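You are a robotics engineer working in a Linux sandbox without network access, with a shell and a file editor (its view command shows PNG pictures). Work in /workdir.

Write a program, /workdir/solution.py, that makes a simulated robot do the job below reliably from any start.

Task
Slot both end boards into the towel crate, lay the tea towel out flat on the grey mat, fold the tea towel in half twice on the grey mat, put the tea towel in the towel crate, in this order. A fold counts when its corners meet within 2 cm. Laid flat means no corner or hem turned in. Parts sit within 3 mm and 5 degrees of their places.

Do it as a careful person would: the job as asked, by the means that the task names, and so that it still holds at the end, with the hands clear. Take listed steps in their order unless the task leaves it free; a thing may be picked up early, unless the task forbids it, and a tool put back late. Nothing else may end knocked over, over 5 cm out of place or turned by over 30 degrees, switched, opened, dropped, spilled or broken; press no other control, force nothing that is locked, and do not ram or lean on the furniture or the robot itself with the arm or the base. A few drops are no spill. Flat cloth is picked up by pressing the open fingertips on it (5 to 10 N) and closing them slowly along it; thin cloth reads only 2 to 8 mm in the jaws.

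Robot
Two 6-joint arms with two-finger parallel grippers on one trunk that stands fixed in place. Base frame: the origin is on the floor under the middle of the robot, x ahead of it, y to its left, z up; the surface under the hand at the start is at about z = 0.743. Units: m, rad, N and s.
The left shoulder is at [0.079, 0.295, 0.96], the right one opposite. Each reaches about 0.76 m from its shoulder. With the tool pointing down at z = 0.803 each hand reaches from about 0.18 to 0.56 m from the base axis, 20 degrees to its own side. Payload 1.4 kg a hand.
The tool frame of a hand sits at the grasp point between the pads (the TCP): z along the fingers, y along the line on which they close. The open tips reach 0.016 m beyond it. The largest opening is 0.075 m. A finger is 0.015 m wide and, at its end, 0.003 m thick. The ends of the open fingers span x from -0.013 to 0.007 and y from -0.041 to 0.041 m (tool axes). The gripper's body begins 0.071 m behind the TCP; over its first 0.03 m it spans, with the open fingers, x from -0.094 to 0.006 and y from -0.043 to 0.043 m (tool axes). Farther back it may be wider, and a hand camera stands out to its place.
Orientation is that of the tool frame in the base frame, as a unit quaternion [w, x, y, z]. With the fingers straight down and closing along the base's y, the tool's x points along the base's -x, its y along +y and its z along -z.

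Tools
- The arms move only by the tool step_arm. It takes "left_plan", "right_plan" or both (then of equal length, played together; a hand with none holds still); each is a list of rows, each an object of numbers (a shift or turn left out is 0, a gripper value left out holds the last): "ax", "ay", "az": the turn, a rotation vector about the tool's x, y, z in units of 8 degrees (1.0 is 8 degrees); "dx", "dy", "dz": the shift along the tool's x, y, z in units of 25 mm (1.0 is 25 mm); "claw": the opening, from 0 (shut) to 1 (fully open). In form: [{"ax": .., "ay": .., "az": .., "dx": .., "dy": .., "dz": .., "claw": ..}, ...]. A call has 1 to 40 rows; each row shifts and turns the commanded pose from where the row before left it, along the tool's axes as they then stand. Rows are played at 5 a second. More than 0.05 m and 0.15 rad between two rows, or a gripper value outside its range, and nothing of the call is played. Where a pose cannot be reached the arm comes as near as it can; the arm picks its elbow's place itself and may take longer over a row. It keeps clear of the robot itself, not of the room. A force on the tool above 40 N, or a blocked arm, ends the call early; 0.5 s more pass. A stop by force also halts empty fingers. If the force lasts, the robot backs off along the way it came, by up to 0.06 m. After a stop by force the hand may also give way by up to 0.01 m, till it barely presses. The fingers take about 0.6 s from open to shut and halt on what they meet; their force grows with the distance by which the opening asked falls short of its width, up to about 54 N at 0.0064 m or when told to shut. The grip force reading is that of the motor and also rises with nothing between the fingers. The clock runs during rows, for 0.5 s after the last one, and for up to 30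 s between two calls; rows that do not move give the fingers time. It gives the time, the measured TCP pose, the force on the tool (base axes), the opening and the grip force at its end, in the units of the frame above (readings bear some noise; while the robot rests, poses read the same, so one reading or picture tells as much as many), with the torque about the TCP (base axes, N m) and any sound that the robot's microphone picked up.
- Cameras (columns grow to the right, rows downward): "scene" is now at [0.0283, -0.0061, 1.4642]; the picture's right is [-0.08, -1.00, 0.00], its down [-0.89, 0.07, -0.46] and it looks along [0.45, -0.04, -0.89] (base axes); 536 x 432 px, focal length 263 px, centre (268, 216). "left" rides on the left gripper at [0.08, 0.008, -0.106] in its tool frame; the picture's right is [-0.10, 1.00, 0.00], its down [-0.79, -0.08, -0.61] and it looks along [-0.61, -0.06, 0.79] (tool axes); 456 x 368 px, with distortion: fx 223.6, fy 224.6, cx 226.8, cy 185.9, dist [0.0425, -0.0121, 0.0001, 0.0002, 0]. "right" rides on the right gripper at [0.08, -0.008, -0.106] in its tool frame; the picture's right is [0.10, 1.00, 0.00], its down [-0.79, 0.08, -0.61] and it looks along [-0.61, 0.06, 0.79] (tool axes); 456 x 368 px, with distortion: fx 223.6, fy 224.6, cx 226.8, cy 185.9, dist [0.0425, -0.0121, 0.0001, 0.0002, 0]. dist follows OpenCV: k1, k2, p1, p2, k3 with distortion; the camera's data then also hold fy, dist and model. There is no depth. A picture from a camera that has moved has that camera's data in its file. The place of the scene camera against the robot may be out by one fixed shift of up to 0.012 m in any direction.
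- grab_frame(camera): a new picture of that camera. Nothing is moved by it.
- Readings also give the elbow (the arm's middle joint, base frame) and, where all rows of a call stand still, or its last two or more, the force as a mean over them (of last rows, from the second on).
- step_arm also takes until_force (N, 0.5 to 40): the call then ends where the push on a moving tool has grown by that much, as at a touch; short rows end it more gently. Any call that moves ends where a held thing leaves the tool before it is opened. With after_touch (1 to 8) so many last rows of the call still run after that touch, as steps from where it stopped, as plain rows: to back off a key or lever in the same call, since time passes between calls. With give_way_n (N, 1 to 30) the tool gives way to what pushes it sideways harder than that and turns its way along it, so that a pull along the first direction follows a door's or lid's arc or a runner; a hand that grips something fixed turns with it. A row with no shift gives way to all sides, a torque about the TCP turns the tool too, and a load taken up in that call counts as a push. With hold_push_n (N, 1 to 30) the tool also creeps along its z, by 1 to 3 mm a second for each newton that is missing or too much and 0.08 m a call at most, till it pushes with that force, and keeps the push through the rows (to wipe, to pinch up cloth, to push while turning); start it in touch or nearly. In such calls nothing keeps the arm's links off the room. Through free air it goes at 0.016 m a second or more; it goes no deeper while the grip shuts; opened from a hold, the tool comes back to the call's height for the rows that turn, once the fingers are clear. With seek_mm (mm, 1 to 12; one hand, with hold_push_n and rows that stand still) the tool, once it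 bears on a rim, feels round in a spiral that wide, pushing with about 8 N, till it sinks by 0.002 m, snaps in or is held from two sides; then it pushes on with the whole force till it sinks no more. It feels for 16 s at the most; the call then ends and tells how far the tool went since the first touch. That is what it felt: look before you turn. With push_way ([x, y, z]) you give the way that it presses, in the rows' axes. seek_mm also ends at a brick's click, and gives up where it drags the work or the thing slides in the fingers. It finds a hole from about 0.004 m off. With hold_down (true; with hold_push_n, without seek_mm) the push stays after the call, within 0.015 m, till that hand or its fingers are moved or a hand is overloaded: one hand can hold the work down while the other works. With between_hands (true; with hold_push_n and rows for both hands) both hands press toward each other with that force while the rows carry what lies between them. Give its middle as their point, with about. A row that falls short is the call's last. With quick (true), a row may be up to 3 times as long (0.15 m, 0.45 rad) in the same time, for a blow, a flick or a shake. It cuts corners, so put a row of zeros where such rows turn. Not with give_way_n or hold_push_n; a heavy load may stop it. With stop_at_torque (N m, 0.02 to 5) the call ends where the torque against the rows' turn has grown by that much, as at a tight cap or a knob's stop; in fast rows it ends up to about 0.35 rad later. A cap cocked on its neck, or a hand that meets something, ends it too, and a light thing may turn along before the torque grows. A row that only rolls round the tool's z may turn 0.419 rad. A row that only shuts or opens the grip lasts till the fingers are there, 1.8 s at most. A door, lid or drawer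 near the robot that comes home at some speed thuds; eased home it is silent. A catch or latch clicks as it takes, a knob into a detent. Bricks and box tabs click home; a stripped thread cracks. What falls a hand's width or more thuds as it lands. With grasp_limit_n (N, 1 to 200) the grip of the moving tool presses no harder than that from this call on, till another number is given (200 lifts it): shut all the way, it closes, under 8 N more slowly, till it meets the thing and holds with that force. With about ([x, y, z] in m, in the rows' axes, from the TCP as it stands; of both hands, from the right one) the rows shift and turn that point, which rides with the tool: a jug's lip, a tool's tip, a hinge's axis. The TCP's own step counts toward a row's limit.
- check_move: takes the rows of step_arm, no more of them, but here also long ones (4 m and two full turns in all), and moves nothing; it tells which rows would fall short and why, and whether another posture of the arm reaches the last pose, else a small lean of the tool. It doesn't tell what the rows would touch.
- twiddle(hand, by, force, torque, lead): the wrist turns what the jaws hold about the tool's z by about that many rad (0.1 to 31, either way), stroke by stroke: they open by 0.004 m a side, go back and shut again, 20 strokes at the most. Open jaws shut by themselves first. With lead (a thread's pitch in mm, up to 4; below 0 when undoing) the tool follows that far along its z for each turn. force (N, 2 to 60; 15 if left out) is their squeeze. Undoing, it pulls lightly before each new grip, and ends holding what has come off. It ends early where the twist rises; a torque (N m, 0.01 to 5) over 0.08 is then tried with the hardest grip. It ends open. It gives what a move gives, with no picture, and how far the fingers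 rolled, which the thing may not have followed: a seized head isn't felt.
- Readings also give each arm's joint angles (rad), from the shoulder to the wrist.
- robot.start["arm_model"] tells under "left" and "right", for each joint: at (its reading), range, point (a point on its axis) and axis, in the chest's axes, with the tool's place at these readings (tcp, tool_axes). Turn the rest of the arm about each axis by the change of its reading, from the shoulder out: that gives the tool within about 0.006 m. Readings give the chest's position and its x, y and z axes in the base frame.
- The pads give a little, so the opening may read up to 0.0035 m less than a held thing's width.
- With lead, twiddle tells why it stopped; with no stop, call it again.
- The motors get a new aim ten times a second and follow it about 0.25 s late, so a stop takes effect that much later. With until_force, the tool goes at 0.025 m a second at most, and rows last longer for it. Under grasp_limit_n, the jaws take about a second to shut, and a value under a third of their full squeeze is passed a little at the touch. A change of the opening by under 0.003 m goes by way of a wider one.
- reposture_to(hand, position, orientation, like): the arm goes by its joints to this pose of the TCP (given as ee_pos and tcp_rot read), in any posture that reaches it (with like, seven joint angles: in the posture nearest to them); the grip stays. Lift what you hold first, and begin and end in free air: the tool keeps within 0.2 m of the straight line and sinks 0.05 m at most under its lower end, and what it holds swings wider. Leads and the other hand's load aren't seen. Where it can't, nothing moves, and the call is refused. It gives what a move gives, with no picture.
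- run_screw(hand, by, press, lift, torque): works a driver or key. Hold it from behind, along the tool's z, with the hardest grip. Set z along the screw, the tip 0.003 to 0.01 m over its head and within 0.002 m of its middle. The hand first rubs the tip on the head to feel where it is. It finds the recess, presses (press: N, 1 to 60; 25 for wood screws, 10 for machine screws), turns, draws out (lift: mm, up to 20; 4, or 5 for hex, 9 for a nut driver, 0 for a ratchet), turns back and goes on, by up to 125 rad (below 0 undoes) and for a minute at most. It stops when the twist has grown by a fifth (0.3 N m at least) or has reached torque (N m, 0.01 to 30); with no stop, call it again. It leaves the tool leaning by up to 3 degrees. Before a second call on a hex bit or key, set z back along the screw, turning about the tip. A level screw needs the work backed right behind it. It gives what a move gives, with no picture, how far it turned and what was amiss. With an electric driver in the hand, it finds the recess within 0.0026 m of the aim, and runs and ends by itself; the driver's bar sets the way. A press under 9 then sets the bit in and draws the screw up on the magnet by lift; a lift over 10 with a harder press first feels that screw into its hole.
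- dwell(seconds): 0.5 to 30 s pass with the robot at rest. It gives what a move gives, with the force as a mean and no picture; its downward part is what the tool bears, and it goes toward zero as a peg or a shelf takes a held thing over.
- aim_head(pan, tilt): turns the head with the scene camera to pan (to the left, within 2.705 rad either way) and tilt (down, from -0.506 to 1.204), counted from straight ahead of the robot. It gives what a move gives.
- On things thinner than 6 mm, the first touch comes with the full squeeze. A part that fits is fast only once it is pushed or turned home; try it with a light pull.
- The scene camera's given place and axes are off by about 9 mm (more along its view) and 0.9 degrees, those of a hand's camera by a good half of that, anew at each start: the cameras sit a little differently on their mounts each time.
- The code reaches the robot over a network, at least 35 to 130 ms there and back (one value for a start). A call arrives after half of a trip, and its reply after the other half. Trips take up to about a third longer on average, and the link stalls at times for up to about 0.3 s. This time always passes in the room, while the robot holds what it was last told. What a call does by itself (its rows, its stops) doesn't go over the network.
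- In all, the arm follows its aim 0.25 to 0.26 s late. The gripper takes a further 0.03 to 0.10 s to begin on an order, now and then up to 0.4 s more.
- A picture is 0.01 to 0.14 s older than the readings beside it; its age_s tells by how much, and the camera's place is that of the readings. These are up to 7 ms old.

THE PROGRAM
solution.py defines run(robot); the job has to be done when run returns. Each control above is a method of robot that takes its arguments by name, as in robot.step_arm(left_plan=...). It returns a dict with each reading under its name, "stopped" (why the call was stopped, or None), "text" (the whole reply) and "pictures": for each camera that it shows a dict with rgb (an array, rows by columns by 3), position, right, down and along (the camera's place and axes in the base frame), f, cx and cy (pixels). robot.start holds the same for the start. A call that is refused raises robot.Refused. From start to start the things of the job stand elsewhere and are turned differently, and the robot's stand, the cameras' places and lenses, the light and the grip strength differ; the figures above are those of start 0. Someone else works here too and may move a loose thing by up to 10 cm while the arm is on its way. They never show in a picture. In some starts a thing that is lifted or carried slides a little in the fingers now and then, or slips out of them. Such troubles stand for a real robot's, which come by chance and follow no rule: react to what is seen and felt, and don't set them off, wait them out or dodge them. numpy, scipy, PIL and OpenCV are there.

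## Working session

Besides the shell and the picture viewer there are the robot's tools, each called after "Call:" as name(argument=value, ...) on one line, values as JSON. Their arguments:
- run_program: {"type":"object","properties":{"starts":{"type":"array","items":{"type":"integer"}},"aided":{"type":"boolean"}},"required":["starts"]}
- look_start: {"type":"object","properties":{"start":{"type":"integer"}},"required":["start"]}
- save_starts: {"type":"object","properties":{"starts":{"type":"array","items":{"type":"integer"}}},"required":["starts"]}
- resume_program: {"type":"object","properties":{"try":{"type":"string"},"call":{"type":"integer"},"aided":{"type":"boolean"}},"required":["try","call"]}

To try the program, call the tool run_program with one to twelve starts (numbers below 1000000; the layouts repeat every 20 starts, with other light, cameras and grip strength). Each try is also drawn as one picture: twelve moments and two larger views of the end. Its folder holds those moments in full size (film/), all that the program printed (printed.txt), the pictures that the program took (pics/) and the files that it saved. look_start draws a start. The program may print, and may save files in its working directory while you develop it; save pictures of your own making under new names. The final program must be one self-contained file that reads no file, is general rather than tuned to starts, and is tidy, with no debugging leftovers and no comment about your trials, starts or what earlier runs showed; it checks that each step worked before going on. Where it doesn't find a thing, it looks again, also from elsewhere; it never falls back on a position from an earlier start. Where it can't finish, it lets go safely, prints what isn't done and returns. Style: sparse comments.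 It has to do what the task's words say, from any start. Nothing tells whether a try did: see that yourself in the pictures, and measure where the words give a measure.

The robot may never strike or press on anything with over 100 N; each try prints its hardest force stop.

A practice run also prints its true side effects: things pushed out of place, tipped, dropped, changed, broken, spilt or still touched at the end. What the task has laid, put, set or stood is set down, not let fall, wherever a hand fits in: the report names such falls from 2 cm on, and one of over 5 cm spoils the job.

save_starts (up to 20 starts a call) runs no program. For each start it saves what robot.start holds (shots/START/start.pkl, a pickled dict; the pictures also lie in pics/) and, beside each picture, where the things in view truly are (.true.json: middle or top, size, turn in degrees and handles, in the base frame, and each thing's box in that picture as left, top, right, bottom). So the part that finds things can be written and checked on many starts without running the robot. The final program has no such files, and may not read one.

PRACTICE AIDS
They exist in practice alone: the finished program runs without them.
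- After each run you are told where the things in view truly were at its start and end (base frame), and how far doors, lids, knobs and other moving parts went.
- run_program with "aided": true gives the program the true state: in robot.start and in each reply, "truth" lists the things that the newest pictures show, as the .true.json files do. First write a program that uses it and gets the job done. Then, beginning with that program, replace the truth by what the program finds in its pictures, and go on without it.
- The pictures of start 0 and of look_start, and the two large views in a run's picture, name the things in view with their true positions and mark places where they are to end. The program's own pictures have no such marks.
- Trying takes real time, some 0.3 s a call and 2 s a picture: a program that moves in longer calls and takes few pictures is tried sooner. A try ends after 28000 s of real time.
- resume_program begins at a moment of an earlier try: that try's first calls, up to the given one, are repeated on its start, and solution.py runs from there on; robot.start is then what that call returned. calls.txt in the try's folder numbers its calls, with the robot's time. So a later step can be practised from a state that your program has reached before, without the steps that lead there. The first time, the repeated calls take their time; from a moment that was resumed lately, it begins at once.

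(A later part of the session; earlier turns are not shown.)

```bash
cd /workdir && ls && ls src tmp runs && cat fake.py && cat tmp/t4.py && cat tmp/x5.py && cat mk py
```

```text
build.py
cr.py
ed.py
fake.py
lib.py
mk
pics
py
replay.py
runs
sh.py
shots
solution.py
src
start0
tmp
tools.py
viz.py
runs:
002_start0
003_start0
003_start11
003_start6
004_start0
004_start11
005_start11
005_start4
005_start7
006_start4
007_start0
007_start13
007_start16
007_start19
007_start6
007_start9
008_start0
008_start6
009_start0
009_start13
009_start4
009_start7
010_start13
011_start13
012_start2
013_start0
013_start1
013_start2
013_start3
013_start4
013_start5
013_start6
013_start7
013_start8
013_start9
014_start1

src:
a_core.py
b_motion.py
c_edges.py
d_world.py
e_boards.py
e_outline.py
f_cloth.py
g_spread.py
h_fold.py
z_dev.py

tmp:
cm.pkl
cm.py
cm2.py
cm3.py
cm4.py
col.py
data.pkl
e1.py
e2.py
e3.py
e4.py
e5.py
e6.py
e_common.py
fit1.py
fit2.py
fit3.py
fit4.py
fit5.py
fit6.py
m0.png
m1.png
ov.py
p.py
reach.py
t1.py
t10.py
t11.py
t12.py
t13.py
t2.py
t3.py
t4.py
t5.py
t6.py
t7.py
t8.py
t9.py
x1.py
x2.py
x3.py
x4.py
x5.py
x_common.py
# kinematic stand-in for the robot, to catch crashes before a run
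from replay import *
def fake_world(g,run='013_start1'):
    L,b,w,goto=rebuild(g,run); pose,turn,Rot=g['pose'],g['turn'],g['Rotation']
    goto(3,False); w.survey(); del b.park
    class F:
        class Refused(Exception): pass
        rows=0; held=.002
        def step_arm(s,**kw):
            st=dict(b.state); st['stopped']=None; TT={}; said=0
            assert len({len(v) for k,v in kw.items() if 'plan' in k})==1
            for h in g['HANDS']:
                T=b.told(h); TT[h]=[T]
                for r in kw.get(h+'_plan',[]):
                    d=np.array([r.get(k,0) for k in('dx','dy','dz')])*.025; a=np.radians(8)*np.array([r.get(k,0) for k in('ax','ay','az')])
                    assert np.linalg.norm(d)<.05*(1+2*('quick' in kw)) and np.linalg.norm(a)<.15,(d,a)
                    T=T@pose(d,turn(a)); TT[h].append(T)
                    if 'claw' in r: st[h+'_grip_width']=max(r['claw']*.075,s.held)
                    A=b.arms[h]; wd=st[h+'_grip_width']; e=(A.room(T),A.off_trunk(T,wd),w.off_things(b.drift[h].true(T),wd) if s.held<.005 else 1)
                    if (e[0]<.02 or min(e)<0) and said<2: said+=1; print('  tight',sys._getframe(3).f_code.co_name,sys._getframe(4).f_code.co_name,h,T[:3,3].round(3),np.round(e,3))
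                x,y,z,ww=Rot.from_matrix(T[:3,:3]).as_quat(); st[h+'_tcp_rot']=[ww,x,y,z]; st[h+'_ee_pos']=T[:3,3].tolist()
            B=[np.array([b.arms[h].balls(T,0.02) for T in TT[h]]) for h in g['HANDS']]
            if g['apart'](*B).min()<0: print('  arms close',g['apart'](*B).min().round(3))
            s.rows+=max(map(len,TT.values()))+3
            return st
        def grab_frame(s,camera): return [o for n,kw,o in L if n=='grab_frame' and kw['camera']==camera][0]
    b.robot=F()
    return L,b,w,goto,b.robot
def fake_outline(g,w,centre,size,angle=0):
    v=w.overview(); c=g['Chart'](v,g['CLOTH_Z'],(.5,-.07),(.78,1.2),.002); c.seen[:]=True
    q=(c.points-g['at'](centre,0))@g['turn'](g['UP']*angle); q=q[...,:2]+np.array(size)/2
    m=((q>0)&(q<size)).all(-1); st=(np.abs((q/.0375)%1-.5)<.13).sum(-1)
    c.rgb[:]=(88,95,101); c.rgb[m]=np.array([(215,215,210),(200,140,140),(170,60,60)])[st[m]]
    return g['Outline'](c)
from fake import *
load_all(globals()); note=lambda *a:None
L,b,w,goto,R=fake_world(globals()); t=time.time()
J=Joiner(w); P=J.find(); J.find=lambda:b.park() or P; J.sight=lambda *a:None; R.held=.007
for k in range(6):
    if J.advance(): break
print('boards',k,R.rows/5,time.time()-t); R.held=.002
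H=Hands(w); S=Spreader(H); F=Folder(H); H.aim=lambda *a:None; H.tauten=lambda:.38
fo=lambda *a:fake_outline(globals(),w,*a)
o=H.outline(); Q=[fo((.45,.15),(.1,.3),.5),fo((.42,-.05),(.22,.3))]; H.outline=lambda:Q.pop(0)
S.open_up(o); print('open',R.rows/5,time.time()-t)
for k in (0,1,2):
    print('kind',k); V['kind']=k; b.park(); sh=Sheet(fo((.47,-.06),(.3,.45))); print(sh.flat); S.relay(sh.hems[0]); b.park()
    sh=Sheet(fo((.4,-.06),(.3,.45))); print('away'); S.relay(sh.hems[1]); b.park(); print('fold'); F.fold_lengthwise(sh)
for V['edge'],V['tilt'] in ((.006,0),(-.008,.08)):
    b.park(); Q=[fo((.325,.1),(.15,.4))]; F.fold_across(fo((.325,-.06),(.15,.45))); b.park(); print('stow'); F.stow(fo((.325,.01),(.15,.225)))
print(R.rows/5,time.time()-t)

def run(robot):
    b=Body(robot); w=World(b); w.survey(); w.calibrate(); J=Joiner(w)
    for _ in range(8):
        try:
            if J.advance(): note('BOARDS DONE'); break
        except Failed as e:
            note('failed',e)
            try: J.put_down()
            except Failed as e: note('failed again',e); b.jaws({h:.05 for h in HANDS}); J.hand=None
    H=Hands(w); S=Spreader(H); F=Folder(H)
    rng=np.random.default_rng(seed()); pick=lambda *a:float(rng.choice(a))
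    def rep(t): c,o=towel_truth(w); note(t,mm(c),o)
    def both(t): w.peek('left'); w.peek('right'); rep(t)
    end=SPY.time+300; relays=0
    while SPY.time<end:
        try:
            b.park(); o=H.outline(); sh=Sheet(o); rep('look %.2f %d %s'%(o.area/TOWEL.prod(),len(sh.hems),sh.flat))
            V.update(width=pick(.032,.045),margin=pick(.004,.009),push=pick(7,11),kind=pick(1,2,1,2,0),skim=pick(0,.01),sweep=pick(0,.5)); note('VAR',V)
            if sh.flat or len(sh.hems)==2 and relays>1:
                F.fold_lengthwise(sh); both('FOLD1'); b.park()
                V.update(width=pick(.045,.06),edge=pick(.006,-.008)); V['tilt']=.08*(V['edge']<0); note('VAR',V)
                F.fold_across(H.outline()); w.peek('left'); rep('FOLD2'); b.park()
                F.stow(H.outline()); w.peek('right'); rep('STOWED'); break
            elif sh.hems: relays+=1; S.relay(sh.hems[0]); both('RELAID')
            else: S.open_up(o)
        except Failed as e:
            note('failed',e)
            try: S.put_down()
            except Failed as e: note('failed again',e); b.jaws({h:.05 for h in HANDS})
    b.park(); w.overview()
#!/bin/bash
cd /workdir; python3 build.py src/a_core.py src/b_motion.py src/c_edges.py src/d_world.py "$@" src/z_dev.py
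#!/bin/bash
cd /workdir; rm -f tmp/v.png; PYTHONPATH=$PYTHONPATH:/workdir:/workdir/tmp exec python3 "$@"
```

```bash
cd /workdir && cat src/a_core.py src/b_motion.py
```

```text
"""Slots two end boards into a crate, then spreads, folds and stows a tea towel."""
import copy
import itertools
import re

import cv2
import numpy as np
from scipy import ndimage, optimize
from scipy.spatial.transform import Rotation

HANDS = ("left", "right")
SIDE = {"left": 1.0, "right": -1.0}
OTHER = {"left": "right", "right": "left"}
UP = np.array([0.0, 0.0, 1.0])
TIP = 0.016
PLATFORM = np.array([0.156, 0.83])


class Failed(Exception):
    """A step could not be done."""


# ---------------------------------------------------------------- geometry

def unit(v):
    v = np.asarray(v, float)
    return v / max(np.linalg.norm(v), 1e-12)


def norm(v):
    return float(np.linalg.norm(v))


def turn(vector):
    return cv2.Rodrigues(np.asarray(vector, float))[0]


def turn_vector(matrix):
    return Rotation.from_matrix(matrix).as_rotvec()


def wrap(angle, period=2 * np.pi):
    return (angle + period / 2) % period - period / 2


def heading(v):
    return float(np.arctan2(v[1], v[0]))


def level(angle):
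    return np.array([np.cos(angle), np.sin(angle), 0.0])


def at(xy, z):
    return np.array([xy[0], xy[1], z], float)


def pose(position, rotation=np.eye(3)):
    matrix = np.eye(4)
    matrix[:3, :3] = rotation
    matrix[:3, 3] = position
    return matrix


def inverse(frame):
    return pose(-frame[:3, :3].T @ frame[:3, 3], frame[:3, :3].T)


def apply(frame, points):
    return np.asarray(points, float) @ frame[:3, :3].T + frame[:3, 3]


def shifted(frame, by):
    return pose(frame[:3, 3] + by, frame[:3, :3])


def nudged(frame, by):
    """A frame shifted and turned about its own origin along the outer axes."""
    return pose(frame[:3, 3] + by[:3], turn(by[3:6]) @ frame[:3, :3])


def blend(a, b, share):
    spin = turn_vector(a[:3, :3].T @ b[:3, :3])
    return pose(a[:3, 3] + share * (b[:3, 3] - a[:3, 3]), a[:3, :3] @ turn(share * spin))


def gap(a, b):
    return norm(a[:3, 3] - b[:3, 3]), norm(turn_vector(a[:3, :3].T @ b[:3, :3]))


def downward(yaw=0.0, lean=0.0, toward=None):
    """Fingers down, the camera looking along yaw; the tips then swing by lean toward a heading."""
    swing = np.cross(level(yaw if toward is None else toward), UP)
    return turn(lean * swing) @ turn(yaw * UP) @ np.diag([-1.0, 1.0, -1.0])


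# ---------------------------------------------------------------- kinematics

class Arm:
    """Closed-form inverse kinematics: a swivel, three joints in one plane, a side swing and a roll."""

    def __init__(self, model, chest):
        self.used = [i for i, axis in enumerate(model["axis"]) if norm(axis) > 0.5]
        self.rest = np.array(model["at"])[self.used]
        self.range = np.array(model["range"])[self.used]
        self.points = points = apply(chest, np.array(model["point"])[self.used])
        self.axes = axes = np.array([chest[:3, :3] @ unit(model["axis"][i]) for i in self.used])
        self.tool = chest @ pose(model["tcp"], Rotation.from_matrix(np.array(model["tool_axes"]).T).as_matrix())
        self.base = points[0]
        wrist = points[5] + axes[5] * ((points[4] - points[5]) @ axes[5])
        self.wrist = apply(inverse(self.tool), wrist)
        out = level(heading(wrist - self.base))
        self.shoulder = np.array([(points[1] - self.base) @ out, points[1, 2]])
        self.links = [norm(points[2] - points[1]), norm(points[3] - points[2]), norm(wrist - points[3])]
        across = np.cross(UP, out)
        swing = unit(np.cross(wrist - points[3], across))
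        self.signs = np.sign([axes[0] @ UP, *(axes[1:4] @ across), axes[4] @ swing, axes[5] @ self.tool[:3, 2]])
        self.zero = self.rest - self.signs * self.angles(self.tool)

    def angles(self, tool):
        wrist = apply(tool, self.wrist)
        swivel = heading(wrist - self.base)
        out = level(swivel)
        across = np.array([-out[1], out[0], 0.0])
        pointing = tool[:3, 2]
        pitch = np.arctan2(pointing @ out, pointing[2])
        reach = np.array([(wrist - self.base) @ out, wrist[2]]) - self.shoulder
        reach -= self.links[2] * np.array([np.sin(pitch), np.cos(pitch)])
        upper, fore = self.links[:2]
        cosine = np.clip((reach @ reach - upper ** 2 - fore ** 2) / (2 * upper * fore), -0.999, 0.999)
        elbow = np.arccos(cosine)
        lift = np.arctan2(*reach) - np.arctan2(fore * np.sin(elbow), upper + fore * cosine)
        swing = UP * np.sin(pitch) - out * np.cos(pitch)
        roll = np.arctan2(tool[:3, 1] @ swing, -tool[:3, 0] @ swing)
        return np.array([swivel, lift, elbow, pitch - lift - elbow, np.arcsin(np.clip(pointing @ across, -1, 1)), roll])

    def joints(self, tool):
        middle = self.range.mean(1)
        return middle + wrap(self.zero + self.signs * self.angles(tool) - middle)

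    def room(self, tool):
        """How far (rad) a pose stays from the ends of the joints; below zero it is out of reach."""
        joints = self.joints(tool)
        return float(min((joints - self.range[:, 0]).min(), (self.range[:, 1] - joints).min(), (joints[2] - 0.3) / 3))

    def chain(self, joints):
        """The places and axes of the joints, and the pose of the tool."""
        frame, points, axes = np.eye(4), [], []
        for point, axis, angle in zip(self.points, self.axes, joints - self.rest):
            points.append(apply(frame, point))
            axes.append(frame[:3, :3] @ axis)
            spin = turn(axis * angle)
            frame = frame @ pose(point - spin @ point, spin)
        return np.array(points), np.array(axes), frame @ self.tool

    def forward(self, joints):
        return self.chain(joints)[2]

    def balls(self, tool, width):
        """Balls (x, y, z, radius) that cover the hand and then the forearm."""
        joints = self.chain(self.joints(tool))[0]
        hand = np.array([(0, 0, 0, 0.014 + 0.4 * width), (-0.02, 0, -0.04, 0.033 + 0.4 * width), (-0.044, 0, -0.085, 0.055),
                         (-0.044, 0, -0.135, 0.048), (0.035, 0, -0.12, 0.025), (0.087, 0, -0.113, 0.03)])
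        centres = np.vstack([apply(tool, hand[:, :3]), joints[4], np.linspace(joints[3], joints[2], 5)])
        return np.c_[centres, np.r_[hand[:, 3], np.full(6, 0.057)]]

    def off_trunk(self, tool, width):
        """How far the arm stays from the robot's mast, its platform and the arm's own column."""
        balls = self.balls(tool, width)
        mast = np.linalg.norm(np.maximum(np.abs(balls[:, :2]) - (0.145, 0.07), 0), axis=1) - np.minimum(balls[:, 3], 0.045)
        above = np.maximum(balls[:7, 2] - self.shoulder[1], 0)
        column = np.linalg.norm(np.c_[balls[:7, :2] - self.base[:2], above], axis=1) - balls[:7, 3] - 0.075
        fingers = apply(tool, [(x, side * (width / 2 + 0.027), TIP) for x in (-0.094, 0.007) for side in (-1, 1)])
        balls = np.vstack([balls[2:], np.c_[fingers, np.zeros(4)]])
        beyond = balls[:, [0, 2]] - PLATFORM
        platform = np.linalg.norm(np.maximum(beyond, 0), axis=1) + np.minimum(beyond.max(1), 0) - balls[:, 3]
        return float(min(mast.min(), column.min(), platform.min()))

    def bearing(self, point):
        return heading(np.asarray(point)[:2] - self.base[:2])


def apart(balls, others):
    """The gap between two sets of balls; leading axes broadcast."""
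    a, b = balls[..., :, None, :], others[..., None, :, :]
    return (np.linalg.norm(a[..., :3] - b[..., :3], axis=-1) - a[..., 3] - b[..., 3]).min((-1, -2))


class Drift:
    """A Kalman filter for how far a hand lies from its readings: tool, joint zeros, sag and arm base."""

    def __init__(self, arm, wrist=(0.0, 0.0)):
        self.arm = arm
        self.settled = False
        self.values = np.r_[-0.0007, 0, -0.0018, np.zeros(6), wrist, 0, np.radians([-1.2, -0.6, -1.9, -5.7]), 0.002, 0, -0.003, 0, -0.015, 0]
        spread = np.r_[0.0006, 0.0006, 0.0015, np.radians([0.4, 0.4, 0.4, 0.7, 0.7, 0.7, 2, 2, 2, 1, 1, 1, 1.5]),
                       0.014, 0.012, 0.003, 0.006, 0.006, 0.015]
        self.doubt = np.diag(spread ** 2)
        self.noise = np.diag(np.r_[np.full(3, 0.0007), np.full(3, 0.002)] ** 2)

    def slopes(self, told):
        points, axes, _ = self.arm.chain(self.arm.joints(told))
        swings = np.c_[np.cross(axes, told[:3, 3] - points), axes].T
        levers = np.cross(axes, apply(told, (-0.044, 0, -0.1)) - points)[:, 2]
        base = np.eye(6)
        base[:3, 3:] = np.cross(np.eye(3), told[:3, 3] - self.arm.base).T
        return np.hstack([np.kron(np.eye(2), told[:3, :3]), swings, (swings * levers)[:, 1:5], base])

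    def true(self, told):
        return nudged(told, self.slopes(told) @ self.values)

    def told(self, true):
        guess = nudged(true, -self.slopes(true) @ self.values)
        return nudged(true, -self.slopes(guess) @ self.values)

    def covariance(self, told):
        slopes = self.slopes(told)
        return slopes @ self.doubt @ slopes.T + self.noise

    def learn(self, told, change, left_over):
        """Takes in that the hand was found off by change, with that covariance left over."""
        before = self.covariance(told)
        gain = self.doubt @ self.slopes(told).T @ np.linalg.inv(before)
        self.values = self.values + gain @ change
        self.doubt = self.doubt - gain @ (before - left_over) @ gain.T


# ---------------------------------------------------------------- pictures

class View:
    """A picture, freed of lens distortion, with the pose of its camera."""

    def __init__(self, picture):
        self.lens = np.array([[picture["f"], 0, picture["cx"] - 0.5],
                              [0, picture.get("fy", picture["f"]), picture["cy"] - 0.5], [0, 0, 1.0]])
        self.rgb = np.ascontiguousarray(picture["rgb"], np.uint8)
        if picture.get("dist") is not None:
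            size = self.rgb.shape[1::-1]
            maps = cv2.initUndistortRectifyMap(self.lens, np.array(picture["dist"], float), None, self.lens, size, cv2.CV_32FC1)
            self.rgb = cv2.remap(self.rgb, *maps, cv2.INTER_CUBIC, borderMode=cv2.BORDER_REPLICATE)
        axes = np.array([picture["right"], picture["down"], picture["along"]]).T
        self.told = pose(picture["position"], Rotation.from_matrix(axes).as_matrix())
        self.pose = self.told
        self.smooth = cv2.GaussianBlur(self.rgb.astype(np.float32), (0, 0), 0.7)
        self.hidden = np.zeros(self.rgb.shape[:2], np.uint8)
        self.agreement = 0.0

    def project(self, points, camera=None):
        local = apply(inverse(self.pose if camera is None else camera), points)
        return (local / np.maximum(local[..., 2:], 1e-3)) @ self.lens[:2].T

    def rays(self, pixels, camera=None):
        pixels = np.asarray(pixels, float)
        local = np.concatenate([pixels, np.ones_like(pixels[..., :1])], -1) @ np.linalg.inv(self.lens).T
        return local @ (self.pose if camera is None else camera)[:3, :3].T

    def on_level(self, pixels, z, camera=None):
        origin = (self.pose if camera is None else camera)[:3, 3]
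        rays = self.rays(pixels, camera)
        return origin + rays * (z - origin[2]) / np.minimum(rays[..., 2:], -1e-3)


# ---------------------------------------------------------------- motion

OPENING = 0.075
EMPTY = 0.0008
CRUISE = 0.92
ROW_KEYS = ("dx", "dy", "dz", "ax", "ay", "az")
ROW_UNITS = np.repeat([0.025, np.radians(8)], 3)


class Halted(Failed):
    """A move ended before its last row."""


def row_between(a, b):
    step = inverse(a) @ b
    return dict(zip(ROW_KEYS, (np.r_[step[:3, 3], turn_vector(step[:3, :3])] / ROW_UNITS).round(5).tolist()))


def row_step(row):
    values = ROW_UNITS * [row.get(key, 0.0) for key in ROW_KEYS]
    return pose(values[:3], turn(values[3:]))


def paced(paths, speed, spin):
    """Resamples the hands' paths together into one pose a row."""
    legs = max(map(len, paths.values())) - 1
    paths = {hand: path + path[-1:] * (legs + 1 - len(path)) for hand, path in paths.items()}
    seconds = [max(max(np.divide(gap(*path[leg:leg + 2]), (speed, spin))) for path in paths.values()) + 1e-6 for leg in range(legs)]
    clock = np.r_[0, np.cumsum(seconds)]
    places = np.interp(np.linspace(0, clock[-1], int(5 * clock[-1]) + 2)[1:], clock, np.arange(legs + 1)).clip(0, legs - 1e-9)
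    return {hand: [blend(*path[int(place):int(place) + 2], place % 1) for place in places] for hand, path in paths.items()}


class Body:
    """The robot, moved through true poses in the base frame."""

    def __init__(self, robot):
        self.robot = robot
        self.state = robot.start
        chest = pose(self.state["chest position"], np.array(self.state["chest axes"]).T)
        self.arms = {hand: Arm(robot.start["arm_model"][hand], chest) for hand in HANDS}
        self.drift = {hand: Drift(arm) for hand, arm in self.arms.items()}
        self.command = {hand: self.told(hand) for hand in HANDS}

    def told(self, hand):
        w, x, y, z = self.state[hand + "_tcp_rot"]
        return pose(self.state[hand + "_ee_pos"], Rotation.from_quat([x, y, z, w]).as_matrix())

    def tool(self, hand):
        return self.drift[hand].true(self.told(hand))

    def aim(self, hand):
        return self.drift[hand].true(self.command[hand])

    def width(self, hand):
        return self.state[hand + "_grip_width"]

    def force(self, hand):
        return np.array(self.state[hand + "_wrist_force"])

    def look(self, camera):
        return View(self.robot.grab_frame(camera=camera)["pictures"][camera])

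    def play(self, rows, **options):
        """Plays rows of step_arm and returns why they ended early, if they did."""
        try:
            self.state = self.robot.step_arm(**{hand + "_plan": plan for hand, plan in rows.items()}, **options)
        except self.robot.Refused as refusal:
            raise Failed(f"a move was refused: {refusal}") from refusal
        reason = self.state["stopped"] or next((f"{key}: {self.state[key]}" for key in self.state if "out of reach" in key), None)
        for hand, plan in rows.items():
            self.command[hand] = self.told(hand) if reason else np.linalg.multi_dot([self.command[hand], *map(row_step, plan)])
        return reason

    def jaws(self, widths, **options):
        self.play({hand: [{"claw": width / OPENING}, {}] for hand, width in widths.items()}, **options)

    def step(self, tracks, **options):
        """Plays one row for each pose and opening (None keeps it) of the hands' tracks."""
        tracks = {hand: [(self.drift[hand].told(tool), width) for tool, width in track] for hand, track in tracks.items()}
        while any(tracks.values()):
            rows = {}
            for hand, track in tracks.items():
                before = [self.command[hand]] + [told for told, _ in track]
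                rows[hand] = [row_between(last, told) | ({} if width is None else {"claw": float(np.clip(width / OPENING, 0, 1))})
                              for last, (told, width) in zip(before, track[:40])]
            holding = [hand for hand in HANDS if self.width(hand) > EMPTY]
            reason = self.play(rows, **options)
            if reason and ("left the tool" not in reason or any(self.width(hand) < EMPTY for hand in holding)):
                raise Halted(reason)
            played = int(re.search(r"\d+", f"{reason} 40")[0])
            tracks = {hand: track[max(played, 1):] for hand, track in tracks.items()}

    def follow(self, paths, speed=0.2, spin=0.6, width=None, **options):
        """Leads the hands together through their lists of poses."""
        paths = paced({hand: [self.aim(hand), *path] for hand, path in paths.items()}, speed, spin)
        widths = width if isinstance(width, dict) else dict.fromkeys(paths, width)
        self.step({hand: [(tool, widths[hand]) for tool in path] for hand, path in paths.items()}, **options)

    def move(self, hand, *path, **options):
        self.follow({hand: path}, **options)

    def sink(self, hand, push):
        """How far below a surface the command must lie for the soft arm to push with that force."""
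        return 0.003 + 0.0042 * push * norm((self.told(hand)[:3, 3] - self.arms[hand].base)[:2])

    def astray(self, hand):
        """How far, sideways, the hand has come to rest from its command."""
        return at((self.told(hand) - self.command[hand])[:3, 3], 0.0)

    def room(self, hand, tool):
        return self.arms[hand].room(self.drift[hand].told(tool))

    def off_trunk(self, hand, tool, width=0.0):
        return self.arms[hand].off_trunk(self.drift[hand].told(tool), width)

    def in_reach(self, hand, goal, about=(0, 0, 0)):
        """The pose, leaned about a point of the tool as far as the arm's reach or the trunk demands."""
        arm, point = self.arms[hand], apply(goal, about)
        swing = np.cross(level(arm.bearing(point)), UP)
        found = []
        for lean in np.radians([*range(0, -27 * int(point[0] < 0.35), -3), *range(0, 110, 2)]):
            rotation = turn(lean * swing) @ goal[:3, :3]
            leaned = pose(point - rotation @ about, rotation)
            if arm.room(leaned) > 0 and self.room(hand, leaned) > 0.08:
                found.append((self.off_trunk(hand, leaned, self.width(hand)), leaned))
                if found[-1][0] > 0.01 or len(found) > 9:
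                    break
        if not found:
            raise Failed(f"the {hand} hand cannot reach {point.round(2)}")
        return max(found, key=lambda option: option[0])[1]

    def risen(self, hand, tool):
        return self.in_reach(hand, shifted(tool, UP * (CRUISE - tool[2, 3]))) if tool[2, 3] < CRUISE else tool

    def waiting(self, hand, swivel=0.0):
        angle = SIDE[hand] * swivel
        return pose(at(self.arms[hand].base + 0.29 * level(angle), 0.97), downward(angle))

    def route(self, hand, *stops):
        """Joint-wise from stop to stop, kept at the cruising height."""
        arm = self.arms[hand]
        joints = [arm.joints(stop) for stop in stops]
        between = [arm.forward(q) for a, b in zip(joints, joints[1:]) for q in np.linspace(a, b, 12 // (len(stops) - 1) + 1)[1:]]
        return [self.risen(hand, tool) if tool[2, 3] < CRUISE - 0.01 else tool for tool in between]

    def clearance(self, paths):
        """The least gap of the arms to each other and to the trunk along paths of equal length."""
        balls = {hand: np.array([self.arms[hand].balls(tool, self.width(hand)) for tool in paths.get(hand, [self.tool(hand)])])
                 for hand in HANDS}
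        trunk = min(self.off_trunk(hand, tool, self.width(hand)) for hand, path in paths.items() for tool in path)
        return min(trunk, float(apart(*balls.values()).min()))

    def travel(self, goals, width=None, speed=0.22):
        """Up, across and down to the goals, by the first way that keeps the arms clear."""
        starts = {hand: self.risen(hand, self.aim(hand)) for hand in goals}
        ends = {hand: self.risen(hand, goal) for hand, goal in goals.items()}
        enough = min(0.015, self.clearance({hand: [starts[hand], ends[hand]] for hand in goals}) - 0.004)
        ways = []
        for detours, late in itertools.product(((), HANDS[:1], HANDS[1:], HANDS), (None, *HANDS)):
            paths = {}
            for hand in goals:
                route = self.route(hand, starts[hand], *[self.waiting(hand)] * (hand in detours), ends[hand])
                paths[hand] = [starts[hand]] * 8 + route if hand == late else [starts[hand]] + route + route[-1:] * 7
            ways.append((self.clearance(paths), paths))
            if ways[-1][0] > enough:
                break
        room, paths = max(ways, key=lambda way: way[0])
        if room < enough - 0.02:
            raise Failed("the arms have no clear way")
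        self.follow({hand: path + [goals[hand]] for hand, path in paths.items()}, speed=speed, spin=0.68, width=width)

    def park(self, hands=HANDS):
        goals = {hand: self.waiting(hand, 1.1) for hand in hands}
        goals = {hand: goal for hand, goal in goals.items() if gap(self.tool(hand), goal)[0] > 0.06}
        if goals:
            self.travel(goals)
```

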